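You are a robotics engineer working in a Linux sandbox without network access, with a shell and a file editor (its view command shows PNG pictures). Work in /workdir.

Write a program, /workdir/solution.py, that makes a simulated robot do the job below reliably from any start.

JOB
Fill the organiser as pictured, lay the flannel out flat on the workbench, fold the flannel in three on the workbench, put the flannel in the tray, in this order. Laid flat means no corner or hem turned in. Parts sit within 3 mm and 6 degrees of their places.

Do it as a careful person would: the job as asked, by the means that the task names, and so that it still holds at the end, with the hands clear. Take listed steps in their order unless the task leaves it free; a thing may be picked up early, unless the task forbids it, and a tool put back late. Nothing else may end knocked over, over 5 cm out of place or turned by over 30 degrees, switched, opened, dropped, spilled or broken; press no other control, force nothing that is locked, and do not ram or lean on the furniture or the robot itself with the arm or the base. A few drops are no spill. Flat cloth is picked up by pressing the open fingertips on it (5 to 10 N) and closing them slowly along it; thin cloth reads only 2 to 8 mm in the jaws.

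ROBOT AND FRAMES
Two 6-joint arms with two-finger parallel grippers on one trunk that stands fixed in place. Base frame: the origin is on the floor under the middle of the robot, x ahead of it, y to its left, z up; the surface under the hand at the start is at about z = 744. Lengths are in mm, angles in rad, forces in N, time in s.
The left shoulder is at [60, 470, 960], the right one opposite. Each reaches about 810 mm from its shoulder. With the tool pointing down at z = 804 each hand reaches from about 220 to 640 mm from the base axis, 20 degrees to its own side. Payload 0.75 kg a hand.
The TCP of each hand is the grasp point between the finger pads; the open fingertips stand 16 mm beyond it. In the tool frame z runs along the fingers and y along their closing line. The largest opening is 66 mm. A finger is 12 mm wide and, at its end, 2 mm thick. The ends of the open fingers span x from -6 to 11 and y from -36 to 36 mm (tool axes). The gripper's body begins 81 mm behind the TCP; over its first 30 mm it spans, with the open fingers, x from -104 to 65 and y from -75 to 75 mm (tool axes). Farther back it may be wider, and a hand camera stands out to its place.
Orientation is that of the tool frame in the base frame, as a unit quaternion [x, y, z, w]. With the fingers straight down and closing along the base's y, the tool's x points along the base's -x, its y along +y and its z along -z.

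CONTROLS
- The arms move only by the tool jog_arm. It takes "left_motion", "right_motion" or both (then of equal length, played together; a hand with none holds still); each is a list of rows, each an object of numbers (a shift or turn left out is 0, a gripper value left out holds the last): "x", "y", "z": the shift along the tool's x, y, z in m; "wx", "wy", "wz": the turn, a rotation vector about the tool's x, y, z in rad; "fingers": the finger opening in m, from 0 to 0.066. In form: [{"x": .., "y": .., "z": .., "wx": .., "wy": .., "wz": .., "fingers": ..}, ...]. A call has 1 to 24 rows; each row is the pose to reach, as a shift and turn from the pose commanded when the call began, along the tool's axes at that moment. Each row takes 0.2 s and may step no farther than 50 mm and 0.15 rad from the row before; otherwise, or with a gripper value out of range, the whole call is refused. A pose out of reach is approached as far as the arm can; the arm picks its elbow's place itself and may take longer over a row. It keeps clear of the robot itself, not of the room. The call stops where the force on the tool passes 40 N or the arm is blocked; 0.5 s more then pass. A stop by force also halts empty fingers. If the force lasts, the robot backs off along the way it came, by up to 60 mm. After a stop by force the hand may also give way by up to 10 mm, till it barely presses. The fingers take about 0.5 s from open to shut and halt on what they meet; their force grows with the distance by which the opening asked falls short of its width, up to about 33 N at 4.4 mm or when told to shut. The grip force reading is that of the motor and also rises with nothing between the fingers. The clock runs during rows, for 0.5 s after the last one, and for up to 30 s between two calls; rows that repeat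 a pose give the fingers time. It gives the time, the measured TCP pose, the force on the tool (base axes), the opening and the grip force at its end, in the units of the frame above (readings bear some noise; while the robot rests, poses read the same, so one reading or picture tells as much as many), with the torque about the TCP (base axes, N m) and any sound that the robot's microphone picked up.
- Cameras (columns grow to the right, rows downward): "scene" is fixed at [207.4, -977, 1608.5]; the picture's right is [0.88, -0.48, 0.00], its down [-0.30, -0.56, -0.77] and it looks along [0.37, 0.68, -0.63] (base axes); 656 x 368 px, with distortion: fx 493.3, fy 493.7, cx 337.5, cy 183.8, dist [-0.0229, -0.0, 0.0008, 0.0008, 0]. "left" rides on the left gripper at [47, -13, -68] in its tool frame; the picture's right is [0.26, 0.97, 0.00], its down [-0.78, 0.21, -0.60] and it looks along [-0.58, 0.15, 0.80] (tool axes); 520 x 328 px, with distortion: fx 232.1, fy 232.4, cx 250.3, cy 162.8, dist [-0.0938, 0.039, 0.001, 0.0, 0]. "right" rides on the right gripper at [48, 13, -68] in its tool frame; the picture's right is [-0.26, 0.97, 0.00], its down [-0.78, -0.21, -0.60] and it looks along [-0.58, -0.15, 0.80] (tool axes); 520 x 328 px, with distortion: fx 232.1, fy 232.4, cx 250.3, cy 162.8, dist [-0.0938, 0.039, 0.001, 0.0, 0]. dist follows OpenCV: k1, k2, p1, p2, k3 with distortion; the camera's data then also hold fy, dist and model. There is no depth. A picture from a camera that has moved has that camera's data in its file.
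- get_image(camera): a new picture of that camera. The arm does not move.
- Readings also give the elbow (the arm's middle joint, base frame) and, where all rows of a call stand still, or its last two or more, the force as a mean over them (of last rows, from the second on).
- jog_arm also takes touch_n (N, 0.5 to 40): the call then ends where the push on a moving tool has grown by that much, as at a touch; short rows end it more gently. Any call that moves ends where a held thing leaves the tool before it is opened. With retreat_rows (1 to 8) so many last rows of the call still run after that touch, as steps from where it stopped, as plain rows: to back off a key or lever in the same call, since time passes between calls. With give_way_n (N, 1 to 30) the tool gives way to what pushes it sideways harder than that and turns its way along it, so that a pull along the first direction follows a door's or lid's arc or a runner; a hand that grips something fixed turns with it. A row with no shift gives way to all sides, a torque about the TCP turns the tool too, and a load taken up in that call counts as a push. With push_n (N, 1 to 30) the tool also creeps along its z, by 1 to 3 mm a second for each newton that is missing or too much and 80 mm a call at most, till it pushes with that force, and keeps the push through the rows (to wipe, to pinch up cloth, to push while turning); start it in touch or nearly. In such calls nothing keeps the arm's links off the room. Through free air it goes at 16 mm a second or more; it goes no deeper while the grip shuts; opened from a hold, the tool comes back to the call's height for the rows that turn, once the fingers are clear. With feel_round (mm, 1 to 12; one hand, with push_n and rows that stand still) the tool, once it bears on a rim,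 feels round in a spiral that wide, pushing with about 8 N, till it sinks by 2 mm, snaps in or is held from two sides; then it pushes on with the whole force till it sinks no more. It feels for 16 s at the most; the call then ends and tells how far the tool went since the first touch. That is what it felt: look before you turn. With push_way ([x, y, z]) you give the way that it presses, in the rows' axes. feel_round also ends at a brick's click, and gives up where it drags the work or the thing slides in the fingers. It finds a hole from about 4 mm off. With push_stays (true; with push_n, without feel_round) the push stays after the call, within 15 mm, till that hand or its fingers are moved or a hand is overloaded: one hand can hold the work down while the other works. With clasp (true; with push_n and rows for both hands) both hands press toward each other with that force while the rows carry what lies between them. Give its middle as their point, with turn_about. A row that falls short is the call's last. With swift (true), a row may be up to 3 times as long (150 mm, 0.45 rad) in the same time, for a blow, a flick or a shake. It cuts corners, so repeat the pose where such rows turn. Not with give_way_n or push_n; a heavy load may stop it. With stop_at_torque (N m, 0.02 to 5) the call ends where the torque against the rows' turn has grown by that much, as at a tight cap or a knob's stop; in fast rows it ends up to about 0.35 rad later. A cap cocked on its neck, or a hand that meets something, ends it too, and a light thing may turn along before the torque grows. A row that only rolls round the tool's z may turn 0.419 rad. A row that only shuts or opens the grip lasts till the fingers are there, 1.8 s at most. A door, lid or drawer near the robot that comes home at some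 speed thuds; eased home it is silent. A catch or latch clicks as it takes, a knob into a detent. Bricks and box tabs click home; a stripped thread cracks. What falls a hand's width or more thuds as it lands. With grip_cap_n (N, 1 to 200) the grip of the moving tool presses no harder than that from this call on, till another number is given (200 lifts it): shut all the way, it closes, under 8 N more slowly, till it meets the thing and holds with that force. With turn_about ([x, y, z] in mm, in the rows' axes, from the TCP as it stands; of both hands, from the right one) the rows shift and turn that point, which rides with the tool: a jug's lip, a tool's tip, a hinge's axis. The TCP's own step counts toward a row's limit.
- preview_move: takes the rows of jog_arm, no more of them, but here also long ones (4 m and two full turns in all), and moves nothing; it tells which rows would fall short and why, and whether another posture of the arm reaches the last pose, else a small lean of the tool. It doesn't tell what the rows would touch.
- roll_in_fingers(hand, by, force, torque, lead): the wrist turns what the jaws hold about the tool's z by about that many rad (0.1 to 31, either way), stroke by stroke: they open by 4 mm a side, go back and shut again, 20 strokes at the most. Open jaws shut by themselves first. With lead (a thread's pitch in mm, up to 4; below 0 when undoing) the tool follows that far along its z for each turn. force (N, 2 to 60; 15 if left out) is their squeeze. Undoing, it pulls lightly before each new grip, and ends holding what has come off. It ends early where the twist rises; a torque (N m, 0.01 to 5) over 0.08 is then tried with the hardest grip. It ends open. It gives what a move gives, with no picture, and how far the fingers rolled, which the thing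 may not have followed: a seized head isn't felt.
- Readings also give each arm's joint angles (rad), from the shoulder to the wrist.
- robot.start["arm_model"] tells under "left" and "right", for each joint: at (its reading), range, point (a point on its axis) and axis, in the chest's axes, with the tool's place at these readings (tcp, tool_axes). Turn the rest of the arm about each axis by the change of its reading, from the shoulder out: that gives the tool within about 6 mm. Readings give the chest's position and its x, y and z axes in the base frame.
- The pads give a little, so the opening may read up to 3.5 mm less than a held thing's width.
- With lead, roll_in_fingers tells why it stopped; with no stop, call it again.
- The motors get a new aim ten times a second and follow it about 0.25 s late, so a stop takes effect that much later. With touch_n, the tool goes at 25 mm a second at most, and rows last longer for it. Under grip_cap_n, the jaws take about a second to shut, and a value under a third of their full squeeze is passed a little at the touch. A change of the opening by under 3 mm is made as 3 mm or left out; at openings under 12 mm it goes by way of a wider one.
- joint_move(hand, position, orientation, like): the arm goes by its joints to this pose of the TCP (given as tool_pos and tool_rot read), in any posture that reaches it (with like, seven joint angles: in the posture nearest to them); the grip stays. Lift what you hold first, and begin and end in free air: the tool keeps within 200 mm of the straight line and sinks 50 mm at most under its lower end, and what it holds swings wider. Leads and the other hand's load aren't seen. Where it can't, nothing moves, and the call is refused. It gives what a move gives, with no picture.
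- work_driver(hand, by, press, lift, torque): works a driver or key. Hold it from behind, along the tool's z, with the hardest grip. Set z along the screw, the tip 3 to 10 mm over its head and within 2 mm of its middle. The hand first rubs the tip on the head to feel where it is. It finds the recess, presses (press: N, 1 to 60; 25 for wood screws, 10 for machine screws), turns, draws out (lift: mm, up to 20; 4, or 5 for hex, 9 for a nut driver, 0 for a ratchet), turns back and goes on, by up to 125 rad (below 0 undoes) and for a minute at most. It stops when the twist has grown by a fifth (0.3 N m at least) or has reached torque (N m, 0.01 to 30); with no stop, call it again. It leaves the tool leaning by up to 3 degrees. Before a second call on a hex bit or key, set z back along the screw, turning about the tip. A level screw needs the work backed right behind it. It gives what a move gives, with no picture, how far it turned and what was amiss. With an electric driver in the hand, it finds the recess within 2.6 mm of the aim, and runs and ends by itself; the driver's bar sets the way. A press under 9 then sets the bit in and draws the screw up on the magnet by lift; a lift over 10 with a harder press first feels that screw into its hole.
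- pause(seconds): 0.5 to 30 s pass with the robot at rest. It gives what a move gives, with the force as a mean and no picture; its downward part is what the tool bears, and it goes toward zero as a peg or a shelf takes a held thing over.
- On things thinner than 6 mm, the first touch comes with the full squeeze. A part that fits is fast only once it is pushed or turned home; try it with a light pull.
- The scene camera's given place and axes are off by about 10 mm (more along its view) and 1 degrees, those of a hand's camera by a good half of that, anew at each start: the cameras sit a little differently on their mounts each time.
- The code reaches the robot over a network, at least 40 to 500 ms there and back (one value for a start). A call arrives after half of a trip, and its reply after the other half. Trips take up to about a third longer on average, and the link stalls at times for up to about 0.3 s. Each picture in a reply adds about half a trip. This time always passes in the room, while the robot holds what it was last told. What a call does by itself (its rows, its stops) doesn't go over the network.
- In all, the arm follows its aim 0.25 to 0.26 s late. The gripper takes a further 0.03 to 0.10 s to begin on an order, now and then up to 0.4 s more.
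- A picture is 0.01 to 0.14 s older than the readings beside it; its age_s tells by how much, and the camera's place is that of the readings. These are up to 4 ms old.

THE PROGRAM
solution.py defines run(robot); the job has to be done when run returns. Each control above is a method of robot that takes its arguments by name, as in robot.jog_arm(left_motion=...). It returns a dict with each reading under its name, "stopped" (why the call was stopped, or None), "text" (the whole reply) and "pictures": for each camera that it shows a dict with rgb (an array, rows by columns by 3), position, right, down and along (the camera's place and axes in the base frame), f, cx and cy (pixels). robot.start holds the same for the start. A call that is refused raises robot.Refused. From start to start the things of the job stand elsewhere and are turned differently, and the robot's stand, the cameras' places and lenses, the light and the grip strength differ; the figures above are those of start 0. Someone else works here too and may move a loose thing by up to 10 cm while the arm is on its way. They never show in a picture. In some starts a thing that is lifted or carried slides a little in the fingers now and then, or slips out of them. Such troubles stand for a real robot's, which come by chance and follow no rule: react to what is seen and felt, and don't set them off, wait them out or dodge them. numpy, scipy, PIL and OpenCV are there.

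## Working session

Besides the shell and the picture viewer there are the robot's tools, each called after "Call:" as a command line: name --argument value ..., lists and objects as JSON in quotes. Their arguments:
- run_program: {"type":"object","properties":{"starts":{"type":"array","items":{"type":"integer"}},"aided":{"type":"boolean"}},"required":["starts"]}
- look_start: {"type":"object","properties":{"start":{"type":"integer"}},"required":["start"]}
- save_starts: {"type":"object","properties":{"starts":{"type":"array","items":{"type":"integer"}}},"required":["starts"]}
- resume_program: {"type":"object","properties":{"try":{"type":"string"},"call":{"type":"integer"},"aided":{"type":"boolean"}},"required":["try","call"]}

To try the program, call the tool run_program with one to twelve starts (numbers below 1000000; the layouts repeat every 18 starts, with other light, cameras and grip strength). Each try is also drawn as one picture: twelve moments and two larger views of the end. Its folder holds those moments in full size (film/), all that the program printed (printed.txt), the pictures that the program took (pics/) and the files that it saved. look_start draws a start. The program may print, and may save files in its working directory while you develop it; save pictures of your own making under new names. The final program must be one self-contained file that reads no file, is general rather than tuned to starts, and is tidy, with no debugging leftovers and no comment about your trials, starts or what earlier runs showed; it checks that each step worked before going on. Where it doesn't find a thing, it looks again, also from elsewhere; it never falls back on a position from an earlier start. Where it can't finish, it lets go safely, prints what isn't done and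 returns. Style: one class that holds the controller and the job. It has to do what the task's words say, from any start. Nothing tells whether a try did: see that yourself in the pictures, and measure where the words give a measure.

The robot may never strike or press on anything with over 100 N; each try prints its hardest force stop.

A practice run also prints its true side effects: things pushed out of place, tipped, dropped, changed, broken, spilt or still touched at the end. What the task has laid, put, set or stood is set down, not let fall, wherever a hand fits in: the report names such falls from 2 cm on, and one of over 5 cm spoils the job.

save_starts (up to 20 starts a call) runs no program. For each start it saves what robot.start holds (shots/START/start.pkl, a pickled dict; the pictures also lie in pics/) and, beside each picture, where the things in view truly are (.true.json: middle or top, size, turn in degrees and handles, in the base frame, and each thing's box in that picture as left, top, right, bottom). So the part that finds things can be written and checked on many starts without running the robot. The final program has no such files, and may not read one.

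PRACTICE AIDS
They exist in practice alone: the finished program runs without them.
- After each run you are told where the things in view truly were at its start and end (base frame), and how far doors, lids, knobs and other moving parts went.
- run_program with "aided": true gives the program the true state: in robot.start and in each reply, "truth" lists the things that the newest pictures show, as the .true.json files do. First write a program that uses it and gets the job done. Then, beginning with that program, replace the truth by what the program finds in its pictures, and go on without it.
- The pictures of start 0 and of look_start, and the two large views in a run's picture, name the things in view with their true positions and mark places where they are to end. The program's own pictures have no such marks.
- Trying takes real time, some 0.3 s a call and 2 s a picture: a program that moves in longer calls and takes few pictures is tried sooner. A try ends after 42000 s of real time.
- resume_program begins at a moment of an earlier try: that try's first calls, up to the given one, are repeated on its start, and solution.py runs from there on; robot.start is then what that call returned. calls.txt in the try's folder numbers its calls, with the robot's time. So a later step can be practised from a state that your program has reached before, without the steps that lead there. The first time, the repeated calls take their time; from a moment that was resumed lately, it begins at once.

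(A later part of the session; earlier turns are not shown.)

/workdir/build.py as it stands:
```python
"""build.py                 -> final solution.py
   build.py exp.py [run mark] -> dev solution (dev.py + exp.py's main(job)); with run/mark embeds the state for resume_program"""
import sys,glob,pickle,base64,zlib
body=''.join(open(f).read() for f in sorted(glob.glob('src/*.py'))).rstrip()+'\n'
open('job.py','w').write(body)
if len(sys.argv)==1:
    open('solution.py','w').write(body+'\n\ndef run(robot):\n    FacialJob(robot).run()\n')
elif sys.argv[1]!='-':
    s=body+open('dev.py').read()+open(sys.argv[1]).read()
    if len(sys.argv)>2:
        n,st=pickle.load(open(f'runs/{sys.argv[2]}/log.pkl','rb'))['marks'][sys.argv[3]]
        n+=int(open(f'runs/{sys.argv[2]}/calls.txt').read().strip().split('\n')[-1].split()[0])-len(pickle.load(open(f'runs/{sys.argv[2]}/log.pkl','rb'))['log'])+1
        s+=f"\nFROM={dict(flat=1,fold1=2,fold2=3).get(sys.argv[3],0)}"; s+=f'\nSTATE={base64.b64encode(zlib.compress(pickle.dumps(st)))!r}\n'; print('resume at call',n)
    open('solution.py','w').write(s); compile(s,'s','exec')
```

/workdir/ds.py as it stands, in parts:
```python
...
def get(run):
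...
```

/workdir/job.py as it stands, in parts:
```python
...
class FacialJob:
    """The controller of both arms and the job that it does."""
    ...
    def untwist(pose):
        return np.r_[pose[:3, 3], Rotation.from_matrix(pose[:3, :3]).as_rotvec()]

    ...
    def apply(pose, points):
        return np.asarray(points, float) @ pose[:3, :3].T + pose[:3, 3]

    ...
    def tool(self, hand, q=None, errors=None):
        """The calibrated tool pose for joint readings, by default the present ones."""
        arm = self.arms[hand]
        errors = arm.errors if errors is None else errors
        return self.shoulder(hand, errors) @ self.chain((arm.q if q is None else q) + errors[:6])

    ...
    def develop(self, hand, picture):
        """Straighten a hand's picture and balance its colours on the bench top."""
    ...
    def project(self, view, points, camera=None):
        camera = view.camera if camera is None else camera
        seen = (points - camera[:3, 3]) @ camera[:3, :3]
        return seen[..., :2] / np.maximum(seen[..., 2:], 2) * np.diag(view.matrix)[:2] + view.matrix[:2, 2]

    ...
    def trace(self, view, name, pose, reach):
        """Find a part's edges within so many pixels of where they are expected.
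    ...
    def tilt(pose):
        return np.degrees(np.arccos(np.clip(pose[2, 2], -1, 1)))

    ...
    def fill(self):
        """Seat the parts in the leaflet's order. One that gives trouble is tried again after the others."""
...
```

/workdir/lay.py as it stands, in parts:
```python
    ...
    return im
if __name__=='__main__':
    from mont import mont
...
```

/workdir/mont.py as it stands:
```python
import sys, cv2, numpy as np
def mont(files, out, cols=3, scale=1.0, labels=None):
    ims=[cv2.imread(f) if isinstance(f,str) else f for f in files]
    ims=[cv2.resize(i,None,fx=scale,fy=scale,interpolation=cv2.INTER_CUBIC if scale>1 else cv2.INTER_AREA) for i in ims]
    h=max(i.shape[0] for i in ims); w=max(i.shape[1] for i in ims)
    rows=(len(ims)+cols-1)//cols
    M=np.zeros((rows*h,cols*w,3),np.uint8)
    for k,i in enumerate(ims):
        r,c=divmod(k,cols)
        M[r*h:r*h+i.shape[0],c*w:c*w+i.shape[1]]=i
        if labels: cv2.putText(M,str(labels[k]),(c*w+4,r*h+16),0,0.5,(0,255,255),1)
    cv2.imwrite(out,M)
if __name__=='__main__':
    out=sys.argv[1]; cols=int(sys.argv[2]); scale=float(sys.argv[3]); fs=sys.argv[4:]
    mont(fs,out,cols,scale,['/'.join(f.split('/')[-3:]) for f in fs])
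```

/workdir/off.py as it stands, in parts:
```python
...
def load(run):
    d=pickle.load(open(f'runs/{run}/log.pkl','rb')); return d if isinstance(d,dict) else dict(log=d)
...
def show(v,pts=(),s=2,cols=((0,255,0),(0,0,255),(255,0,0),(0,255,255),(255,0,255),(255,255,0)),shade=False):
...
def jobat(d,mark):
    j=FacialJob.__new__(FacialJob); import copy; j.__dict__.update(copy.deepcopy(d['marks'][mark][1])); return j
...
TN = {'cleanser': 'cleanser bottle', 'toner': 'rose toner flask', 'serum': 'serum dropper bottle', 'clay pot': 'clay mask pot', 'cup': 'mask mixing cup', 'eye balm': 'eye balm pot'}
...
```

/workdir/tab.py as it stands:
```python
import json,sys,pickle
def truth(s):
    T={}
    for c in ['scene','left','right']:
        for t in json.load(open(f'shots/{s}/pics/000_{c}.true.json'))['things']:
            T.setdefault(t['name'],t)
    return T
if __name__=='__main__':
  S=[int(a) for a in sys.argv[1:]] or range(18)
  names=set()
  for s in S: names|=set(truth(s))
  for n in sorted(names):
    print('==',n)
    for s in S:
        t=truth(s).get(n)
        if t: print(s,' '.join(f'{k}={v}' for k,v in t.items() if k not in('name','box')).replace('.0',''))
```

```bash
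cd /workdir && ls -d runs/041* && grep -v "^hole\|^carry\|^last look" runs/041_start77/out.txt | cut -c1-170 | sed -n 1,175p | tr '\n' '|' | cut -c1-9000
```

```text
runs/041_start57
runs/041_start61
runs/041_start64
runs/041_start65
runs/041_start66
runs/041_start70
runs/041_start73
runs/041_start77
[35] MARK surveyed|[49] inspected cleanser [419.3 385.  786.2] 0|[50] plan -20 -20 22.6 23.8|[52] last look 0.88 [-0.3 -0.1  0. ]|[54] carry 67|[58] held 1 0.77 [-0.1 -0.   0.1  0.1 -0.1  0.1] 36.1|[58] hole 401 0.98 [-0.5  0.4]|[58] hole 48 1.0 [-0.1 -0.4]|[62] at [-0.2  0.2  2.9]|[63] in [-0.  -1.1 -5.1]|[64] in [ -0.1   0.2 -15.5]|[65] held 1 0.76 [ 0.6  0.   0.1 -0.  -0.6  0. ] 36.1|[66] in [  0.6   0.4 -15.4]|[72] seat cleanser 0.82 [-1.1 -0.2  1.1] 0.1 2|[72] label 0.0 1.0 true -1.0|[78] inspected toner [423.  534.9 783.8] 0|[79] plan 0 0 26.0 7.8|[81] last look 0.74 [-0.4 -0.3 -0. ]|[83] carry 67|[87] held 12 0.68 [ 0.3 -0.3  0.4  0.1 -0.4 -1.1] 33.4|[87] hole 259 0.99 [ 0.2 -0.3]|[87] hole 40 1.0 [-0. -0.]|[90] at [-0.3 -0.3  2.1]|[91] in [ 0.5 -0.2 -3.4]|[92] in [  0.3   0.5 -15.6]|[93] held 12 0.66 [-0.2 -0.4  0.4 -0.2  0.1 -0.9] 33.4|[94] in [  0.9   0.2 -15.1]|[100] seat toner 0.71 [ 0.1 -0.3 -0.7] 1.1 2|[100] label -1.1 1.0 true -2.0|[106] inspected serum [421.  459.8 780.4] 0|[107] plan -10 -10 29.0 9.6|[109] last look 0.71 [1.1 0.2 0. ]|[113] carry 68|[117] held 12 0.62 [ 1.7  0.   2.2  0.2 -4.6  0.2] 25.7|[117] hole 188 0.98 [-0.   0.5]|[117] hole 74 0.96 [-0.1  0. ]|[121] at [ 0.5 -0.1  4.2]|[122] in [2.5 0.  0.6]|[123] in [2.6 0.  0.5]|[124] in [ 2.7 -0.5  0.3]|[125] in [ 3.7 -0.5 -0.4]|[127] held 12 0.66 [-0.3  0.4 -0.1  1.1  2.5  0. ] 25.7|[127] hole 188 0.94 [-0.  -0.3]|[127] hole 45 0.8 [-0.1  0.1]|[128] at [-0.5  0.2  2.6]|[129] in [ 1.9 -0.3  0.7]|[130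] in [ 2.5 -0.3  0.6]|[131] in [ 2.8 -0.2  0.6]|[132] in [ 2.8 -0.2  0.6]|[134] held 12 0.64 [-0.5  0.2 -0.1  0.2  1.1 -0. ] 25.7|[134] hole 178 0.93 [0.1 0.2]|[134] hole 50 0.79 [-0.1  0. ]|[139] at [0.9 0.  3.3]|[140] in [ 2.5 -0.2  0.5]|[141] in [ 4.4 -0.5 -0.3]|[142] in [ 4.3 -0.6 -0.3]|[143] in [ 4.3 -0.6 -0.3]|[145] held 12 0.62 [-0.2  0.2 -0.2  0.3  1.  -0. ] 25.7|[145] hole 173 0.94 [ 0.2 -0.2]|[145] hole 55 0.82 [-0.1  0.2]|[146] at [-0.9 -0.1  4.5]|[147] in [ 1.8 -0.2  0.4]|[148] in [ 2.  -0.2  0.4]|[149] in [ 2.1 -0.2  0.4]|[150] in [ 2.4 -0.3  0.5]|[152] held 12 0.58 [-0.4  0.2 -0.   0.2  1.   0. ] 25.7|[152] hole 166 0.9 [ 0.2 -0.1]|[152] hole 45 0.7 [-0.1  0. ]|[153] at [-0.1  0.8  4.4]|[154] in [2.3 0.5 0.5]|[155] in [3.1 0.2 0.4]|[156] in [ 4.8 -0.2 -0.8]|[157] in [ 4.9 -0.1 -0.8]|[159] held 12 0.57 [-0.2  0.3  0.   0.3  0.4 -0. ] 25.7|[159] hole 158 0.9 [-0.  -0.1]|[159] hole 52 0.75 [-0.1  0.1]|[164] at [-0.1 -0.6  2.3]|[165] in [ 1.5 -0.   0.4]|[166] in [ 4.4 -0.9  0.1]|[167] in [ 4.4 -0.9  0.1]|[168] in [ 4.4 -0.9  0.1]|[169] carry 0|[173] held 12 0.57 [ 1.3 -0.4  0.2 -0.3 -1.3 -0. ] 25.7|[181] seat serum 0.35 [ 0.1 -0.2 -0.9] 0.8 2|[191] inspected serum [399.1 383.5 780.5] 0|[192] plan -10 -10 29.1 9.3|[194] last look 0.81 [-0.1 -0.4  0. ]|[196] carry 68|[200] held 12 0.61 [ 2.9 -0.2  3.2  0.  -6.3  0.2] 25.7|[200] hole 175 0.97 [ 0.2 -0. ]|[200] hole 70 0.92 [-0.1  0. ]|[202] at [-0.5  0.1  3. ]|[203] in [ 3.9 -0.2  0.7]|[204] in [ 4.5 -0.1  0.2]|[205] in [ 4.5 -0.2  0.1]|[206] in [ 4.4 -0.2  0.1]|[208] held 12 0.65 [-1.6  0.6 -0.5  0.7  3.5 -0.1] 25.7|[208] hole 184 0.92 [-0.1 -0.2]|[208] hole 37 0.74 [-0.2  0.1]|[210] at [-0.7  0.   3.7]|[211] in [ 1.7 -0.5  1.2]|[212] in [ 5.1 -0.  -1.1]|[213] in [ 2.1  0.8 -5.4]|[214] in [  1.3   0.6 -13.7]|[215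] held 12 0.63 [-0.5  0.3  0.  -0.2 -1.2  0. ] 25.7|[216] in [  1.3   1.1 -13.7]|[222] seat serum 0.81 [-0.3  0.3 -0. ] 0.6 2|[222] label -2.0 3.0 true -2.0|[228] inspected clay pot [354.6 478.4 765.1] 0|[229] plan -20 -20 26.7 9.8|[232] last look 0.72 [-0.3  0.4 -0. ]|[234] carry 67|[238] held 12 0.7 [-0.5  0.2 -0.2  0.1  1.1  0.1] 49.9|[238] hole 203 1.0 [-0.2  0.9]|[238] hole 40 1.0 [-0.  -0.1]|[241] at [-0.   0.7  3.3]|[242] in [-0.6 -0.1 -5.5]|[243] in [  0.1  -0.  -15.5]|[244] held 12 0.67 [ 0.9 -0.3 -0.6 -0.4 -0.9 -0. ] 49.9|[245] in [  1.4  -0.4 -16.1]|[251] seat clay pot 0.78 [-0.4 -0.5  1. ] 2.0 2|[251] label 2.9 2.0 true 1.0|[257] inspected cup [302.5 354.5 763.2] 0|[258] plan -20 -140 27.9 8.2|[261] last look 0.43 [-0.4 -0.3  0. ]|[265] carry 67|[270] held 1 0.8 [ 0.2  0.7  0.8  0.8 -0.5  0. ] 49.1|[270] hole 50 0.96 [ 0.3 -0.2]|[270] hole 51 0.98 [-0. -0.]|[272] at [0.2 0.3 2.5]|[273] in [-1.2  0.8 -4.3]|[274] in [ -0.5   0.4 -14.9]|[275] held 12 0.66 [-0.2  0.1  0.   0.1  0.4  0. ] 49.1|[276] in [  0.7   0.4 -15.9]|[283] seat cup 0.83 [-0.9 -0.2  0.5] 1.0 2|[290] inspected eye balm [308.7 581.6 762.4] 0|[291] plan -30 -30 24.0 7.8|[294] last look 0.71 [-0.3 -0.  -0. ]|[299] carry 68|[303] held 1 0.72 [-0.2 -0.3  1.1 -0.5 -0.9 -0.1] 32.6|[303] hole 64 1.0 [-0.5  0. ]|[303] hole 64 1.0 [ 0. -0.]|[307] at [0.1 0.1 3.1]|[308] in [ 0.1 -0.6 -4.7]|[309] in [  0.2   0.1 -14.8]|[310] held 1 0.7 [ 0.3 -0.2 -0.5 -0.2 -0.2  0. ] 32.6|[311] in [  0.8  -0.1 -15.3]|[317] seat eye balm 0.68 [ 1.1 -0.5  0.1] 0.6 2|[317] label 4.0 2.0 true 1.0|[317] turn -20 3.950435326198118 3.0638653711068695|[319] last look 0.6 [-0.8  0.3 -0. ]|[328] seat eye balm 0.59 [ 1.2  0.5 -0.5] 0.7 2|[336] POSTPONED the organiser was not found again|Not done: fill the organiser; lay the flannel out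 flat; fold it in three; put it in the tray (the eye balm was not found).|[400] FINAL 1/-1/0/0 1/-2/0/0 1/-2/0/0 1/1/0/0 0/0/0/0 2/-3/0/0|[400] INTRAY [[90, 152], [94, 224], [151, 423], [221, 190]]|
```

```bash
cd /workdir && cat dev.py tr.py o3.py pn.py | cut -c1-260
```

```text
import pickle, copy, time, traceback, base64, zlib
import re
np.set_printoptions(precision=1, suppress=True, linewidth=200)
class Rec:
    """Logs every call with a snapshot of the controller."""
    def __init__(s, robot):
        s.r = robot; s.start = robot.start; s.Refused = robot.Refused; s.log = [dict(robot.start)]; s.job = None; s.marks = {}
    def __getattr__(s, name):
        def call(**kw):
            r = getattr(s.r, name)(**kw); d = dict(r); d['call'] = (name, kw); d['cpu'] = time.process_time(); s.log.append(d)
            if r.get('stopped'): print(f'   [call {len(s.log)-1}] STOPPED', r['stopped'])
            if name == 'jog_arm' and 'out of reach' in r['text']: print(f'   [call {len(s.log)-1}] REACH', re.search(r'\(row[^;]*;[^)]*', r['text'])[0])
            return r
        return call
class Dev(FacialJob):
    def n(s): return len(s.robot.log) - 1
    def say(s, *a): print(f'[{s.n()}]', *a)
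    def mark(s, name):
        s.old_truth = s.truth()
        s.robot.marks[name] = (s.n(), copy.deepcopy({k: v for k, v in s.__dict__.items() if k not in ('robot', 'views', 'keep', 'cloth')})); s.say('MARK', name)
    def truth(s):
        D = dict(s.__dict__.get('old_truth', {}))
        for r in s.robot.log:
            for t in r.get('truth', []): D[t['name']] = t
        return D
    def true_spin(s, name):
        T = s.truth(); return T and s.wrap(T['facial organiser']['yaw'] - T[TN[name]]['yaw'])
    def st(s, t=''):
        if VERBOSE: st(s, t)
        else: t != 'led' and s.say(t, *[a.opening for a in s.arms.values() if a.opening < 60])
    def note_cloth(s):
        c = s.cloth; p, size = c.pose, c.size; f = s.truth().get('flannel'); s.keep.append((s.n(), c.outline, [v.n for v in c.views]))
        s.say('cloth', len(c.views), round(c.share, 2), s.place_of(p), size.round(), *([(s.apply(inv(p) @ tomine(s), f['own_corners'])).round().astype(int).tolist(), f['lies_open'], round(f['top_z'] - s.bench)] if f and 'facial organiser' in s.truth() else [])
    def look(s, hand):
        v = FacialJob.look(s, hand); v.n = s.n(); return v
VERBOSE = False
STATE = None
def run(robot):
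    import io, contextlib
    rec = Rec(robot)
    if STATE:
        job = Dev.__new__(Dev); job.robot = rec; job.__dict__.update(pickle.loads(zlib.decompress(base64.b64decode(STATE)))); job.views = []
    else:
        job = Dev(rec)
    job.keep = []
    with open('out.txt', 'w') as f, contextlib.redirect_stdout(f):
        try: main(job)
        except Exception: print(traceback.format_exc())
    pickle.dump(dict(log=rec.log, marks=rec.marks, keep=job.keep), open('log.pkl', 'wb'))
def st(j, t='', pic=('scene',)):
    for c in pic: j.robot.get_image(camera=c)
    f = j.truth().get('flannel', {})
    j.say(t, *[f"{h[0]} {j.apply(j.tool(h), j.TIP) - [0, 0, j.bench]} o{a.opening}" for h, a in j.arms.items() if abs(j.tool(h)[1,3])<440 or j.tool(h)[2,3]<1000], str(f.get('own_corners')).replace('.0', ''), f.get('lies_open'), f.get('top_z'))
def tp(j, h, x, y, z, yaw, pitch=None):
    p = np.array([x, y, j.bench + z]); return j.tip_pose(p, yaw, j.least_pitch(h, p, yaw) if pitch is None else pitch)
def corners(j, off=(3, 4)): return np.array(j.truth()['flannel']['own_corners'])[:, :2] + off
def near(j, h, p, yaw, z=3):
    for d in sorted(range(-60, 61, 3), key=abs):
        y = j.wrap(yaw + d + 45 * j.SIDE[h], 180) - 45 * j.SIDE[h]; t = j.least_pitch(h, np.r_[p, j.bench + z], y)
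        if t is not None and t > -40: j.say('grasp', h, p, 'yaw', round(y), 'off', d, 'pitch', t); return tp(j, h, *p, z, y, t)
def leaned(j, h, p, R, least=0):
    p = np.array(p, float) + [0, 0, j.bench]; o = j.unit(np.r_[(p - j.arms[h].shoulder[:3, 3])[:2], 0])
    for a in range(least, 90, 2):
        M = j.frame(p, Rotation.from_rotvec(np.cross(o, [0, 0, 1]) * np.radians(a)).as_matrix() @ R) @ j.frame(-j.TIP)
        if j.joints(h, M)[2] > .7: break
    if not j.reaches(h, M): j.say('limit', h, p, a, j.joints(h, M))
    return M
TN = {'cleanser': 'cleanser bottle', 'toner': 'rose toner flask', 'serum': 'serum dropper bottle', 'clay pot': 'clay mask pot', 'cup': 'mask mixing cup', 'eye balm': 'eye balm pot'}
def tomine(j):
    o = j.truth()['facial organiser']; return j.landmark('organiser') @ inv(j.frame((*o['centre'][:2], o['foot_top_z'][1]), j.turn('Z', o['yaw'] + 90)))
"""tr.py run first last [hand]: per call tip position, forces, tray and flannel truth"""
from off import *
import glob
run=sorted(glob.glob('runs/'+sys.argv[1]+'*'))[-1][5:]; d=load(run); L=d['log']; j=jobat(d,list(d['marks'])[-1]); h=sys.argv[4] if len(sys.argv)>4 else 'right'
I=lambda v:','.join(str(int(round(x))) for x in v)
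for n in range(int(sys.argv[2]),int(sys.argv[3])+1):
    r=L[n]
    if 'time_s' not in r: continue
    j.read(r); T={t['name']:t for t in r.get('truth',[])}; t=j.tool(h); f=T.get('flannel')
    print(n,r['call'][0][:3],I(j.apply(t,j.TIP)-[0,0,j.bench]),'z',I(t[:2,2]*100),'yaw',round(j.bearing(-t[:,0])),'o',round(j.arms[h].opening),'F',I(j.arms[h].force),*(['T',I(T['tray']['centre'][:2]) if 'tray' in T else '','C',I(f['centre']) if f else '',f and
"""o3.py RUN: very short digest of the whole job"""
import sys,glob,re
for d in sorted(glob.glob(f'runs/{sys.argv[1]}*'),key=lambda d:int(d.split('start')[1])):
    o='== '+d[9:]+f' L{int(d.split("start")[1])%18}:'; L=open(d+'/out.txt').read().split('\n')
    for l in L:
        w=re.sub(r'[\[\],]',' ',l).split()
        if len(w)<2: continue
        k=w[1]
        if k=='inspected': o+=f' {w[2][:3]}'+(f'(t{w[-1]})' if w[-1]!='0' else '')
        elif k=='last': o+=f' L{w[3]}'*(float(w[3])<.45)
        elif k=='plan': o+=f' p{w[3]}/{min(float(w[4]),float(w[5]))}'*(min(float(w[4]),float(w[5]))<3)
        elif k=='held': o+=(f' H({w[3]} z{w[6]} r{w[8]})')*(float(w[3])<.5 or abs(float(w[8]))>5 or abs(float(w[6]))>5)
        elif k=='hole': o+=f' hole{w[2]}/{w[3]}'*(float(w[3])<.7)
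        elif k=='at': o+='.'
        elif k=='seat': o+=f' S{w[-6]}'*(float(w[-6])<.55)
        elif k=='label': o+=f' lab{w[2]}({w[3]})/{w[-1]}'.replace('.0','')*(abs(float(w[2]))>3.2 or float(w[3])>8)
        elif k=='turn': o+=' TURN'
        elif k=='stand': o+=f' REPOS@{w[0]}'
        elif k=='cloth': o+=f' [{w[0]}: {w[7]}x{w[8]}'.replace('.','')+(f' {w[-2][-3:]} h{w[-1]}' if len(w)>12 else f' s{w[3]}')+']'
        elif k=='drift': o+=f' D{w[2]},{w[3]}/{w[5]}'*(float(w[5])<.9 or max(abs(float(w[2])),abs(float(w[3])))>9)
        elif k in('pinched','scooped'): o+=' P'+'/'.join(w[2:])
        elif k=='led': o+=' LOST'*(min(map(float,w[2:] or [0]))<1.5)
        elif k=='slide': o+=' sl'+w[2][0]
        elif k=='lane': o+='\n  lane '+','.join(str(round(float(x))) for x in w[2:5])
        elif k=='oblong': ob=' '.join(w[2:]).replace('.','')
        elif k=='MARK': o+=f' {w[2]}({ob})' if w[2][0]=='f' and w[2]!='filled' else ''
        elif k=='in': o+=f' tray({ob}){w[3]},{w[4]}' if w[2]=='tray' else ''
        elif k=='hems': o+=f' hems{w[2:]}'*(min([abs(float(x)) for x in w[2:]],default=9)>4.5)
        elif k in('carry','pressed','margin','lag','stow') or k.startswith('{'): pass
        elif k=='FINAL': o+=' | '+' '.join(w[2:]).replace('/0/0','')
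        elif k=='INTRAY': o+=' x'+','.join(w[2::2])
        elif 'File' in l or '~~' in l or l.startswith('    '): o+=(' <'+w[-1])*('File' in l)
        elif 'REACH' in l: o+=' R'+('body' if 'body' in l else 'str' if 'stretched' in l else 'j'+l.split('joint ')[-1][0])
        elif 'left the tool' in l: o+=' left'
        else: o+=' | '+re.sub(' +',' ',l.strip())[:90]
    print(o)
"""pn.py RUN: each corner pinch: where the tips were against the true corner (inward along x, y), height, lean, result"""
from off import *
import glob,re
for run in sorted(glob.glob('runs/'+sys.argv[1]+'*')):
    d=load(run[5:]); L=d['log']; 
    if 'lane' not in d['marks']: continue
    j=jobat(d,'lane'); T=dict(j.old_truth); o=T['facial organiser']; M=j.landmark('organiser')@inv(j.frame((*o['centre'][:2],o['foot_top_z'][1]),j.turn('Z',j.places['organiser'][2]))); out=run[9:]
    for m in re.finditer(r'\[(\d+)\] pressed (\S+) (\S+)\n((?:[^\n]*(?:STOPPED|anchor|REACH)[^\n]*\n)*)\[\d+\] pinched (\S+) (\S+)',open(run+'/out.txt').read()):
        n=int(m[1]); j.read(L[n]); k=n
        while not any(t['name']=='flannel' for t in L[k].get('truth',[])): k-=1
        C=j.apply(M,[t for t in L[k]['truth'] if t['name']=='flannel'][0]['own_corners']); out+=' |'
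        for i,h in enumerate(j.HANDS):
            t=j.tool(h); p=j.apply(t,j.TIP); c=C[norm(C-p,axis=1).argmin()]; end=1 if abs(j.bearing(-t[:,0]))<90 else -1
            out+=f" {'NF'[end>0]}{(c-p)[0]*end:.0f},{(c-p)[1]*j.SIDE[h]:.0f},z{p[2]-j.bench:.0f},c{c[2]-j.bench:.0f},e{j.apply(inv(j.front),p)[0]:.0f}={m[5+i]}".replace(f",e{j.apply(inv(j.front),p)[0]:.0f}"*(end>0),'')
    print(out)
```

```bash
cd /workdir && cat off.py && cat src/50_parts.py
```

```text
import pickle,sys,time,numpy as np,cv2
from types import SimpleNamespace as NS
from numpy.linalg import inv,norm
from job import FacialJob
from tab import truth
from mont import mont
np.set_printoptions(precision=1,suppress=True,linewidth=200)
def load(run):
    d=pickle.load(open(f'runs/{run}/log.pkl','rb')); return d if isinstance(d,dict) else dict(log=d)
def newjob(log): return FacialJob(NS(start=log[0]))
def replay(j,log):
    for n,r in enumerate(log):
        if 'time_s' in r: j.read(r)
        for h in j.HANDS:
            if h in r.get('pictures',{}):
                v=j.develop(h,r['pictures'][h]); v.n=n; v.truth={t['name']:t for t in r.get('truth',[])}; yield v
def show(v,pts=(),s=2,cols=((0,255,0),(0,0,255),(255,0,0),(0,255,255),(255,0,255),(255,255,0)),shade=False):
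    im=v.rgb[...,::-1].clip(0,255)
    if shade: im=im+(1-v.clear[...,None])*[0,0,60]
    im=cv2.resize(im.clip(0,255).astype(np.uint8),None,fx=s,fy=s,interpolation=cv2.INTER_CUBIC)
    for k,P in enumerate(pts):
        for u,w in np.reshape(P,(-1,2)):
            x,y=int(round((u+.5)*s-.5)),int(round((w+.5)*s-.5))
            if 0<=x<im.shape[1] and 0<=y<im.shape[0]: im[y:y+1+(s>3),x:x+1+(s>3)]=cols[k%len(cols)]
    return im
def runs(): return ['005_start0','005_start7','005_start15']+[f'006_start{s}' for s in (1,2,3,5,6,8,9)]
def jobat(d,mark):
    j=FacialJob.__new__(FacialJob); import copy; j.__dict__.update(copy.deepcopy(d['marks'][mark][1])); return j
def viewat(j,log,n):
    m=n
    while 'time_s' not in log[m]: m-=1
    j.read(log[m]); h=[c for c in log[n]['pictures'] if c!='scene'][0]; v=j.develop(h,log[n]['pictures'][h]); v.n=n; v.truth={t['name']:t for t in log[n].get('truth',[])}; return v
TN = {'cleanser': 'cleanser bottle', 'toner': 'rose toner flask', 'serum': 'serum dropper bottle', 'clay pot': 'clay mask pot', 'cup': 'mask mixing cup', 'eye balm': 'eye balm pot'}
def crop(j,v,name,pose,half=45,s=3,reach=2):
    pts=[j.hull(v,name,pose,c,j.sunk(name))[1] for c in j.SHAPES[name]]; rows,_=j.trace(v,name,pose,reach)
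    im=show(v,[j.project(v,j.apply(pose,rows[:,:3])),rows[:,3:5]],s); c=j.project(v,j.apply(pose,[0,0,j.size(name)[0]/2]))
    return cv2.getRectSubPix(im,(2*half*s,2*half*s),tuple(np.round(c*s)+.5))

    # ------------------------------------------------------------------ seeing the parts

    # Each part as a stack of coloured sections, each a list of rings (height, radius), from the foot up.
    SHAPES = {
        "cleanser": {"white": [(0, 17.8), (1.5, 19), (66, 19), (70, 15)], "lilac": [(70, 11.5), (87, 11.5), (88, 10.5)]},
        "toner": {"pink": [(0, 16), (1, 17), (65, 17), (66, 16)], "gold": [(66, 10.5), (83, 10.5), (84, 9.5)]},
        "serum": {"amber": [(0, 12.5), (1.5, 13.5), (45, 13.5), (48, 11)], "gold": [(48, 9), (60, 9)],
                  "black": [(60, 5.8), (76, 5.8), (78, 4)]},
        "clay pot": {"green": [(0, 24), (1.5, 25), (33, 25)], "white": [(33, 25.5), (45, 25.5), (46, 24.5)]},
        "cup": {"teal": [(0, 21), (41, 25.6), (42, 25.2)]},
        "eye balm": {"blue": [(0, 15.5), (1.5, 16.5), (31, 16.5)], "mirror": [(31, 17), (41, 17), (42, 16)]},
    }
    SQUARE = "pink"
    ANY_WAY = (5, 5, 5, 0.2, 0.2, 0.2)
    # The range of each colour in the angle of its tint, the strength of its tint, and grey.
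    COLOURS = {"white": ((-400, 400), (-8, 7), (95, 300)), "black": ((-400, 400), (-30, 45), (-50, 80)),
               "lilac": ((46, 78), (16, 54), (60, 300)), "pink": ((2, 40), (11, 90), (62, 300)),
               "gold": ((-90, -25), (26, 150), (30, 300)), "amber": ((-48, 22), (6, 150), (8, 105)),
               "green": ((-160, -112), (18, 160), (25, 300)), "teal": ((160, 194), (36, 400), (5, 300)),
               "blue": ((96, 140), (22, 300), (15, 300)), "flannel": ((44, 82), (34, 140), (22, 300)),
               "bench": ((-84, -50), (10.5, 26), (100, 235)), "paper": ((-400, 400), (-10, 10.5), (140, 300))}
    # Labels and their print as boxes: lower and upper edge, half of the angle spanned, and how much lighter they are.
    LABELS = {"cleanser": [(24.5, 65, 72, 0.07), (53.3, 54.7, 72, -0.2), (57, 61, 43, -0.18), (47, 51.5, 23, -0.3),
                           (40.5, 45, 55, -0.3), (31, 37, 50, -0.07), (26, 30, 20, -0.15)],
              "toner": [(20.5, 59.5, 40, 0.3), (20.5, 59.5, 181, 0.3), (20.5, 59.5, 140, -0.3)],
              "serum": [(15.5, 44.5, 73, 1.0)], "clay pot": [(10.5, 31, 70, 1.0)], "eye balm": [(10, 28.5, 70, 1.0)]}

    def hue(self, view, colour):
        """From -1 to 1, how much each pixel has a colour; a mirror has none."""
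        if colour == "mirror":
            return np.zeros_like(view.grey)
        if colour not in view.hues:
            ranges = self.COLOURS[colour]
            middle = sum(ranges[0]) / 2
            angle = middle + self.wrap(np.degrees(np.arctan2(view.blue, view.red)) - middle)
            margins = [np.minimum(channel - low, high - channel) / min((high - low) / 4, 8)
                       for channel, (low, high) in zip((angle, np.hypot(view.red, view.blue), view.grey), ranges)]
            view.hues[colour] = np.clip(np.min(margins, axis=0), -1, 1)
        return view.hues[colour]

    def around(self, colour, angles, heights, radii):
        """Points round a section of a part, and the level directions in which they face."""
        angles, heights, radii = np.broadcast_arrays(np.radians(angles), heights, radii)
        rim = facing = np.stack([np.cos(angles), np.sin(angles), 0 * angles], -1)
        if colour == self.SQUARE:
            rim = rim / norm(rim, 24, axis=-1, keepdims=True)
            facing = self.unit(rim ** 23)
        return rim * radii[..., None] + heights[..., None] * [0, 0, 1], facing

    def skin(self, name):
        """Patches of points all over a part, as (colour, weight, points, normals)."""
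        patches, sections = [], list(self.SHAPES[name].items())
        shares, angles = (np.arange(48) + 0.5) / 48, np.arange(48) * 137.5
        for (colour, rings), above in itertools.zip_longest(sections, sections[1:]):
            heights, radii = np.array(rings, float).T
            low, high = max(heights[0], self.sunk(name)), heights[-1]
            z = low + shares * (high - low)
            patches.append((colour, 2 * radii.max() * (high - low),
                            *self.around(colour, angles, z, np.interp(z, heights, radii))))
            for z, inner, outer, way in [(high, above[1][0][1] if above else 0, radii[-1], 1),
                                         (0, 0, radii[0] * (low == 0), -1)]:
                if outer > inner:
                    points = self.around(colour, angles, z, np.sqrt(inner ** 2 + shares * (outer ** 2 - inner ** 2)))[0]
                    patches.append((colour, outer ** 2 - inner ** 2, points, np.tile([0.0, 0, way], (48, 1))))
        return [patch for patch in patches if patch[0] != "mirror"]

    def match(self, views, name, poses):
        """For each pose, from -1 to 1, how well the pictures show the part's colours where it would be.

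        Its other colours and its label's white count a little, as they may cover any spot.
        """
        total, count = np.zeros((2, len(poses)))
        turns = poses[:, :3, :3].transpose(0, 2, 1)
        covers = [colour for colour in self.SHAPES[name] if colour != "mirror"] + ["white"] * (name in self.LABELS)
        for colour, weight, points, normals in self.skin(name):
            points, normals = points @ turns + poses[:, None, :3, 3], normals @ turns
            for view in views:
                if (name, colour) not in view.hues:
                    view.hues[name, colour] = view.clear * (0.2 + np.max(
                        [self.hue(view, other) - 0.7 * (other != colour) for other in covers], axis=0))
                facing = np.maximum((self.unit(view.camera[:3, 3] - points) * normals).sum(-1), 0)
                facing *= weight * (0.3 if colour == "white" else 1)
                total += (facing * self.sample(view.hues[name, colour], self.project(view, points))).sum(1)
                count += facing.sum(1)
        return total / count - 0.2

    def support(self, points):
        """The height of the surface under points."""
        height = np.full(points.shape[:-1], self.bench)
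        for name in ("board", "organiser"):
            top = self.landmark(name)
            height[(np.abs(self.apply(inv(top), points)[..., :2]) < self.LANDMARKS[name][:2]).all(-1)] = top[2, 3]
        return height

    def size(self, name):
        """A part's height and its greatest radius."""
        return np.concatenate(list(self.SHAPES[name].values())).max(0)

    def climb(self, views, name, pose, spread, rounds=5):
        """Improve a pose by trying random changes about the part's middle. Gives the pose and its match."""
        middle, random = self.frame((0, 0, self.size(name)[0] / 2)), np.random.default_rng(0)
        for shrink in 0.62 ** np.arange(rounds):
            changes = np.r_[np.zeros((1, 6)), random.normal(size=(160, 6)) * spread * shrink]
            poses = np.tile(pose @ middle, (len(changes), 1, 1))
            poses[:, :3, 3] += changes[:, :3]
            poses[:, :3, :3] = Rotation.from_rotvec(changes[:, 3:]).as_matrix() @ pose[:3, :3]
            poses = poses @ inv(middle)
            scores = self.match(views, name, poses)
            pose = poses[scores.argmax()]
        return pose, scores.max()

    def candidates(self, views, name, near, span):
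        """Likely poses of a part round a point: standing, lying, upside down and leaning."""
        height, radius = self.size(name)
        colour, rings = next(item for item in self.SHAPES[name].items() if item[0] != "white")
        level = (rings[0][0] + rings[-1][0]) / 2
        images = [cv2.GaussianBlur(np.maximum(self.hue(view, colour), 0) * view.clear, (0, 0), 5) ** 0.5
                  for view in views]
        spots = self.grid(self.frame(near), span, 5).reshape(-1, 3)
        found = []
        for tilt, rise, headings in ([(0, level, range(0, 90, 22))]
                                     + [(90, radius, range(first, first + 60, 15)) for first in range(0, 360, 60)]
                                     + [(180, height - level, [0])]):
            spots[:, 2] = self.support(spots) + rise
            votes = sum(self.sample(image, self.project(view, spots)) for view, image in zip(views, images))
            turned = np.array([self.frame(rotation=self.turn("ZY", heading, tilt)) for heading in headings])
            tried = []
            for _ in range(40):
                seed = spots[votes.argmax()]
                votes[norm(spots - seed, axis=1) < 9] = -1
                tried += list(self.frame(seed) @ turned @ self.frame((0, 0, -level)))
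            pose = tried[self.match(views, name, np.array(tried)).argmax()]
            found.append(self.climb(views, name, pose, np.array([5, 5, 0, 0, 0, 0.15]), 3)[0])
        middle = self.frame((0, 0, height / 2))
        return found + [found[0] @ middle @ self.frame(rotation=self.turn("ZYZ", heading, 20, -heading)) @ inv(middle)
                        for heading in range(0, 360, 72)]

    def seek(self, views, name, near, span):
        """The pose of a part that fits the pictures best, and from 0 to 1 how well."""
        poses = self.candidates(views, name, near, span)
        scores = self.match(views, name, np.array(poses))
        fits = [self.refine(views, name, pose, self.ANY_WAY, (7, 5, 3, 2))
                for pose, score in zip(poses, scores) if score > scores.max() - 0.35]
        scores = self.match(views, name, np.array([pose for pose, _ in fits])) / 2 + [share for _, share in fits]
        return self.refine(views, name, fits[scores.argmax()][0], self.ANY_WAY)

    def hull(self, view, name, pose, colour, sunk=0):
        """The corners of the outline of a part's section in a picture: in the part's frame, and as pixels."""
        heights, radii = np.array(self.SHAPES[name][colour], float).T
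        shown = np.maximum(heights, sunk)[:, None]
        points = self.around(colour, np.arange(0, 360, 3), shown, np.interp(shown, heights, radii))[0].reshape(-1, 3)
        pixels = self.project(view, self.apply(pose, points)).clip(-1e4, 1e4)
        corners = cv2.convexHull(pixels.astype(np.float32), returnPoints=False)[:, 0]
        return points[corners], pixels[corners]

    def uncovered(self, view, covers):
        """The clear pixels of a picture, less those of the given (name, pose, colour) sections."""
        hidden = np.zeros(view.clear.shape, np.uint8)
        for name, pose, colour in covers:
            pixels = self.hull(view, name, pose, colour, self.sunk(name))[1]
            cv2.fillConvexPoly(hidden, np.round(pixels).astype(np.int32), 1)
        return view.clear * (1 - cv2.dilate(hidden, np.ones((3, 3), np.uint8)))

    def sunk(self, name):
        return self.HOLE_DEPTH * (name in self.seated)

    def in_front(self, view, name, pose):
        """The sections of other parts that stand nearer to the camera than a part at this pose."""
        return [(other, place, colour) for other, place in self.parts.items() for colour in self.SHAPES[other]
                if other != name and norm((place - view.camera)[:2, 3]) < norm((pose - view.camera)[:2, 3])]

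    def trace(self, view, name, pose, reach):
        """Find a part's edges within so many pixels of where they are expected.

        Gives rows of (point in the part's frame, pixel found, normal), and how many were looked for.
        """
        rows, count = [], 0
        eye = self.apply(inv(pose), view.camera[:3, 3])[2]
        order = sorted(self.SHAPES[name].items(), key=lambda item: max(item[1][0][0] - eye, eye - item[1][-1][0]))
        covers = self.in_front(view, name, pose)
        offsets = np.arange(-reach - 2, reach + 2.1, 0.5)
        for colour, _ in order:
            clear = self.uncovered(view, covers)
            covers.append((name, pose, colour))
            corners = np.concatenate(self.hull(view, name, pose, colour, self.sunk(name)), axis=1)
            sides = np.roll(corners, -1, 0) - corners
            marks = np.r_[0, np.cumsum(norm(sides[:, 3:], axis=1))]
            shares, k = np.modf(np.interp(np.arange(0, marks[-1], 2.0), marks, np.arange(len(marks))))
            k = k.astype(int) % len(corners)
            points = corners[k, :3] + sides[k, :3] * shares[:, None]
            pixels, normals = self.project(view, self.apply(pose, points)), self.unit(sides[k, :2:-1] * [1, -1])
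            lines = pixels[:, None] + normals[:, None] * offsets[:, None]
            rgb, hue, usable = (self.sample(image, lines) for image in (view.rgb, self.hue(view, colour), clear))
            strength = (norm(rgb[:, 4:-2] - rgb[:, 2:-4], axis=-1) * (usable[:, 3:-3] > 0.99))
            liking = np.clip(0.3 + 0.5 * (hue[:, :-6] - hue[:, 6:]), 0, 1) / (1 + (offsets[3:-3] / reach) ** 2)
            nearby = np.abs(np.arange(strength.shape[1]) - (np.sqrt(strength) * liking).argmax(1)[:, None]) <= 2
            found, rise = self.peaks(strength * nearby, offsets[3:-3])
            in_view = usable[:, np.abs(offsets) <= 1.5].min(1) > 0.99
            rows.append(np.c_[points, pixels + normals * found[:, None], normals][in_view & (rise > 5)])
            count += (0.2 + 0.8 * in_view).sum()
        return np.concatenate(rows), count

    def refine(self, views, name, pose, spread, reaches=(5, 3, 2, 2), pivot=None):
        """Fit a part's outline to pictures, by shifts and turns of about `spread` in the pivot's frame.

        Gives the pose and the share of the outline that fits.
        """
        pivot = self.frame(pose[:3, 3]) if pivot is None else pivot
        change, spread = np.zeros(6), np.maximum(spread, 1e-5)

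        def moved(x):
            return pivot @ self.twist(x) @ inv(pivot) @ pose

        def misfit(x):
            place = moved(x)
            return np.concatenate([((self.project(view, self.apply(place, rows[:, :3])) - rows[:, 3:5])
                                    * rows[:, 5:]).sum(1) for view, (rows, _) in zip(views, traces)]) / reach

        for reach in reaches:
            traces = [self.trace(view, name, moved(change), reach) for view in views]
            change = self.solve(misfit, change, 0.3, spread)[0]
        return moved(change), (np.abs(misfit(change)) * reach < 1).sum() / (sum(count for _, count in traces) + 10)

    def read_label(self, views, name, pose):
        """Turn a part's pose about its axis till its label faces -x. Also gives the doubt, in degrees."""
        colour, rings = next(iter(self.SHAPES[name].items()))
        angles = np.arange(360.0)
        z = np.arange(self.sunk(name) + 3, self.LABELS[name][0][1] - 1.5, 0.5)[:, None]
        model = sum(lighter * ((low <= z) & (z < high) & (np.abs(angles - 180) <= half))
                    for low, high, half, lighter in self.LABELS[name])
        model = cv2.GaussianBlur(model, (0, 0), 2, sigmaY=1.6)
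        points, normals = self.around(colour, angles, z, rings[1][1])
        misfit = np.zeros(360)

        def turned(seen, pattern):
            return np.fft.irfft((np.fft.rfft(seen) * np.fft.rfft(pattern).conj()).sum(0))

        for view in views:
            place = self.refine([view], name, pose, (1, 1, 0, 0, 0, 0), (3, 2))[0]
            pixels = self.project(view, self.apply(place, points))
            toward = self.apply(inv(place), view.camera[:3, 3]) - points
            weight = (np.clip((self.unit(toward * [1, 1, 0]) * normals).sum(-1) - 0.25, 0, 0.5)
                      * self.sample(self.uncovered(view, self.in_front(view, name, place)), pixels))
            seen, pattern, matt = np.log(self.sample(view.rgb, pixels).min(-1) + 20), model, 1
            if colour == "white":
                matt = np.clip((self.unit(toward) * normals).sum(-1) * 2.5 - 0.45, 0, 0.7)
                shade = [cv2.blur(image, (1, 21)) for image in (seen * weight, weight + 1e-6, model)]
                seen, pattern = (seen - shade[0] / shade[1]).clip(-0.3, 0.2), model - shade[2]
            else:
                tint = np.hypot(self.sample(view.red, pixels), self.sample(view.blue, pixels))
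                seen = np.clip(1.6 - tint / 18, 0, 1) * np.clip((seen - 4.3) * 2.5, 0, 1) * model.max()
            misfit += turned(weight * matt ** 2, pattern ** 2) - 2 * turned(weight * matt * seen, pattern)
        best, square = misfit.argmin(), colour == self.SQUARE
        rivals = angles[misfit < misfit[best] + 0.004 * (pattern ** 2).sum()]
        return (pose @ self.frame(rotation=self.turn("Z", round(best / 90) * 90 if square else best)),
                np.abs(self.wrap(rivals - best, 180 if square else 360)).max())
```

```bash
cd /workdir && cat ds.py | cut -c1-220; python3 build.py - ; cat > t30.py <<'E'
from off import *
d=load('041_start77'); L=d['log']
for n in (109,117,127,134,200,208,215):
    T={t['name']:t for t in L[n].get('truth',[])}
    print(n,{k:v for k,v in T['serum dropper bottle'].items() if k not in('name','box','size')}, T['facial organiser']['centre'] if n==117 else '')
E
python3 t30.py; cat t25.py | head -40 | cut -c1-200
```

```text
"""cached developed views of the 020 runs"""
from off import *
import os,glob
def tomine(j,T):
    o=T['facial organiser']; return j.landmark('organiser')@inv(j.frame((*o['centre'][:2],o['foot_top_z'][1]),j.turn('Z',o['yaw']+90)))
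def get(run):
    d=load(run); L=d['log']; j=jobat(d,'surveyed'); j.__dict__.setdefault('parts',{}); T={t['name']:t for r in L for t in r.get('truth',[])}
    n0=d['marks']['surveyed'][0]
    V={k:[viewat(j,L,n) for n in ns if n] for k,ns in d['keep'][0].items()}
    V['survey']=[viewat(j,L,n) for n in range(1,n0+1) if L[n].get('pictures')]
    M=tomine(j,T); P={}
    for k,n in TN.items():
        t=T[n]; P[k]=NS(c=j.apply(M,t['centre']),tilt=t['tilt'],yaw=t['yaw']+90+j.bearing(M[:,0]),h=t['size'][2])
        P[k].pose=j.frame((*P[k].c[:2],j.bench+8),j.turn('Z',P[k].yaw))
    return j,V,P,T,M
RUNS=[r[5:] for r in sorted(glob.glob('runs/020*'))]
109 {'centre': [417.0, 459.0, 781.0], 'yaw': -91.0, 'tilt': 0, 'foot_top_z': [742.0, 820.0]} 
117 {'centre': [575.0, 390.0, 852.0], 'yaw': -88.0, 'tilt': 0, 'foot_top_z': [813.0, 891.0]} [547.0, 456.0, 755.0]
127 {'centre': [575.0, 390.0, 844.0], 'yaw': -90.0, 'tilt': 10, 'foot_top_z': [803.0, 886.0]} 
134 {'centre': [574.0, 390.0, 847.0], 'yaw': -90.0, 'tilt': 8, 'foot_top_z': [806.0, 887.0]} 
200 {'centre': [573.0, 391.0, 848.0], 'yaw': -88.0, 'tilt': 0, 'foot_top_z': [809.0, 887.0]} 
208 {'centre': [575.0, 391.0, 845.0], 'yaw': -88.0, 'tilt': 10, 'foot_top_z': [804.0, 886.0]} 
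215 {'centre': [575.0, 390.0, 791.0], 'yaw': -90.0, 'tilt': 2, 'foot_top_z': [751.0, 831.0]} 
from off import *
import copy
d=load(sys.argv[1]); L=d['log']; j=jobat(d,sys.argv[2]); n0=d['marks'][sys.argv[2]][0]
class Rp:
    n=n0
    def __getattr__(s,name):
        def f(**k):
            Rp.n+=1; r=L[Rp.n]
            assert r['call'][0]==name,(Rp.n,name,r['call'][0]); return r
        return f
j.robot=Rp(); j.say=lambda *a:None; j.mark=j.note_cloth=lambda *a:None; j.st=lambda *a: j.robot.get_image()
keep=[k for k in d['keep'] if k[0]<=n0][-1]; j2=copy.copy(j); j2.arms=copy.deepcopy(j.arms); j.cloth=j.map_cloth([viewat(j2,L,k) for k in keep[2]])
old=j.follow
def fol(paths,*a,**k):
    r=old(paths,*a,**k); s=str(Rp.n)
    for h,p in paths.items():
        A=j.arms[h]; q=j.joints(h,p[-1]); f=lambda v:np.round(1e3*v).astype(int)
        s+=f" {h[0]} err{f(A.q-q)} {(j.tool(h)-p[-1])[:3,3].round()} aim-goal{f(j.unchain(inv(A.shoulder)@A.aim)-q)[1:3]} lead{f(A.lead[:,1:3]).ravel()}"
    print(s); return r
j.follow=fol
j.fold(-1); j.fold(1)
```

```bash
cd /workdir && cat > rp.py <<'E'
"""replay(run, hook): replays the filling offline (code must match the run); collects see_grasp cases into cases/RUN.pkl"""
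from off import *
import copy,os,glob
def replay(run):
    d=load(run); L=d['log']; j=jobat(d,'surveyed'); n0=d['marks']['surveyed'][0]
    class Rp:
        n=n0; Refused=KeyError
        def __getattr__(s,name):
            def f(**k):
                Rp.n+=1; r=L[Rp.n]
                assert r['call'][0]==name,(Rp.n,name,r['call'][0]); return r
            return f
    j.robot=Rp(); j.say=j.mark=j.note_cloth=j.st=j.true_spin=lambda *a:None
    cases=[]; old=j.see_grasp
    def sg(name):
        S=copy.deepcopy({k:v for k,v in j.__dict__.items() if k in('arms','places','parts','seated','grasp','held','bench')})
        v=old(name); cases.append(dict(S=S,name=name,n=Rp.n,pic=L[Rp.n]['pictures']['left'],truth={t['name']:t for t in L[Rp.n]['truth']},after=j.grasp)); return v
    j.see_grasp=sg
    try: j.fill()
    except Exception as e: print(run,Rp.n,repr(e))
    os.makedirs('cases',exist_ok=True); pickle.dump(cases,open(f'cases/{run}.pkl','wb')); print(run,len(cases))
if __name__=='__main__':
    from multiprocessing import Pool
    Pool(2).map(replay,[r[5:] for a in sys.argv[1:] for r in sorted(glob.glob(f'runs/{a}*'))],1)
E
ls runs | tail -32 | tr '\n' ' '; time OMP_NUM_THREADS=1 python3 rp.py 041 040 039
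```

```text
026_start51 027_start54 027_start59 028_start54 029_start54 030_start54 031_start54 032_start54 033_start54 034_start54 035_start54 036_start36 036_start41 036_start44 036_start52 037_start36 038_start39 038_start40 038_start41 038_start44 038_start46 038_start52 039_start40 040_start40 041_start57 041_start61 041_start64 041_start65 041_start66 041_start70 041_start73 041_start77 041_start61 12
041_start64 14
041_start66 13
041_start73 14
041_start57 13
041_start65 13
041_start70 12
041_start77 396 Trouble('the eye balm was not found')
041_start77 20multiprocessing.pool.RemoteTraceback: 
"""
Traceback (most recent call last):
  File "/workdir/rp.py", line 5, in replay
    d=load(run); L=d['log']; j=jobat(d,'surveyed'); n0=d['marks']['surveyed'][0]
                               ~~~~~^^^^^^^^^^^^^^
  File "/workdir/off.py", line 28, in jobat
    j=FacialJob.__new__(FacialJob); import copy; j.__dict__.update(copy.deepcopy(d['marks'][mark][1])); return j
                                                                                 ~~~~~~~~~~^^^^^^
KeyError: 'surveyed'
"""

The above exception was the direct cause of the following exception:

Traceback (most recent call last):
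  File "/workdir/rp.py", line 24, in <module>
    Pool(2).map(replay,[r[5:] for a in sys.argv[1:] for r in sorted(glob.glob(f'runs/{a}*'))],1)
    ~~~~~~~~~~~^^^^^^^^^^^^^^^^^^^^^^^^^^^^^^^^^^^^^^^^^^^^^^^^^^^^^^^^^^^^^^^^^^^^^^^^^^^^^^^^^
KeyError: 'surveyed'

real	1m31.865s
user	2m41.162s
sys	0m2.004s
```

```bash
cd /workdir && cat > t31.py <<'E'
from off import *
import glob,copy
def cases(name=None):
    for f in sorted(glob.glob('cases/*.pkl')):
        for c in pickle.load(open(f,'rb')):
            if name in(None,c['name']): c['run']=f[-6:-4]; yield c
def job(c):
    j=FacialJob.__new__(FacialJob); j.__dict__.update(copy.deepcopy(c['S'])); j.say=lambda *a:None
    v=j.develop('left',c['pic']); j.look=lambda h:v; return j,v
if __name__=='__main__':
    ims=[]
    for c in cases('serum'):
        j,v=job(c); g0=j.grasp; t=j.tool('left'); P=t@c['after']; T=c['truth'][TN['serum']]
        print(c['run'],c['n'],'seated' if 'serum' in j.seated else '', 'est tilt',round(j.tilt(P),1),'prior',round(j.tilt(t@g0),1),'true',T['tilt'],j.untwist(inv(g0)@c['after'])*[1,1,1,57,57,57])
        if (c['run'],c['n']) in[('77',117),('77',127),('77',200)] or c['run']=='57' and 'serum' not in j.seated:
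            pts=[np.concatenate([j.project(v,j.apply(p,j.trace(v,'serum',p,7)[0][:,:3])) for p in [q]]) for q in (t@g0,P)]
            im=show(v,pts,3); m=j.project(v,j.apply(P,[0,0,35])); ims.append(cv2.getRectSubPix(im,(420,520),tuple(np.round(m*3)+[.5,30.5])))
    cv2.imwrite('tmp/a.png',np.hstack(ims))
E
python3 t31.py
```

```text
57 140  est tilt 0.6 prior 0.3 true 0 [-0.4 -0.3  2.2  0.1 -0.9  0. ]
57 149 seated est tilt 1.1 prior 0.5 true 1 [-2.1  0.3  0.4  0.4  1.5  0. ]
61 114  est tilt 0.4 prior 0.1 true 0 [-0.4 -0.3  0.5  0.1 -0.3  0. ]
61 118 seated est tilt 1.1 prior 0.1 true 0 [-1.2 -0.2 -0.2 -0.2  1.2  0. ]
64 128  est tilt 0.5 prior 0.3 true 0 [-0.3 -0.   1.3 -0.  -0.7  0. ]
64 134 seated est tilt 0.3 prior 0.1 true 1 [ 0.3 -0.1 -0.1 -0.1 -0.3  0. ]
65 111  est tilt 0.6 prior 0.2 true 0 [-0.5 -0.1  0.9  0.1 -0.8  0. ]
65 115 seated est tilt 1.3 prior 0.4 true 1 [-2.1 -0.3  0.4 -0.2  1.6  0.1]
66 127  est tilt 1.4 prior 0.1 true 0 [-1.  -0.3  2.4 -0.2 -1.5 -0.1]
66 132 seated est tilt 1.4 prior 0.0 true 1 [-1.8 -0.4  0.  -0.4  1.4  0. ]
70 183  est tilt 1.4 prior 0.1 true 0 [-0.2 -0.2  1.7  0.  -1.4 -0. ]
70 189 seated est tilt 1.1 prior 0.2 true 1 [-1.9 -0.3  0.3 -0.3  1.2  0.1]
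73 146  est tilt 1.1 prior 0.1 true 1 [-0.3 -0.8 -2.7 -1.   0.2 -0.1]
73 165  est tilt 0.8 prior 0.3 true 0 [-0.6 -0.1  1.8  0.1 -1.   0. ]
73 169 seated est tilt 1.7 prior 0.3 true 1 [-1.9 -0.   0.2 -0.   1.4  0. ]
77 117  est tilt 4.5 prior 0.2 true 0 [ 1.7  0.   2.2  0.2 -4.6  0.2]
77 127  est tilt 2.9 prior 0.2 true 10 [-0.3  0.4 -0.1  1.1  2.5  0. ]
77 134  est tilt 1.1 prior 0.1 true 8 [-0.5  0.2 -0.1  0.2  1.1 -0. ]
77 145  est tilt 0.9 prior 0.3 true 8 [-0.2  0.2 -0.2  0.3  1.  -0. ]
77 152  est tilt 1.3 prior 0.3 true 9 [-0.4  0.2 -0.   0.2  1.   0. ]
77 159  est tilt 0.3 prior 0.3 true 8 [-0.2  0.3  0.   0.3  0.4 -0. ]
77 173  est tilt 1.8 prior 0.4 true 8 [ 1.3 -0.4  0.2 -0.3 -1.3 -0. ]
77 200  est tilt 6.2 prior 0.2 true 0 [ 2.9 -0.2  3.2  0.  -6.3  0.2]
77 208  est tilt 3.7 prior 0.1 true 10 [-1.6  0.6 -0.5  0.7  3.5 -0.1]
77 215 seated est tilt 1.7 prior 0.5 true 2 [-0.5  0.3  0.  -0.2 -1.2  0. ]
```

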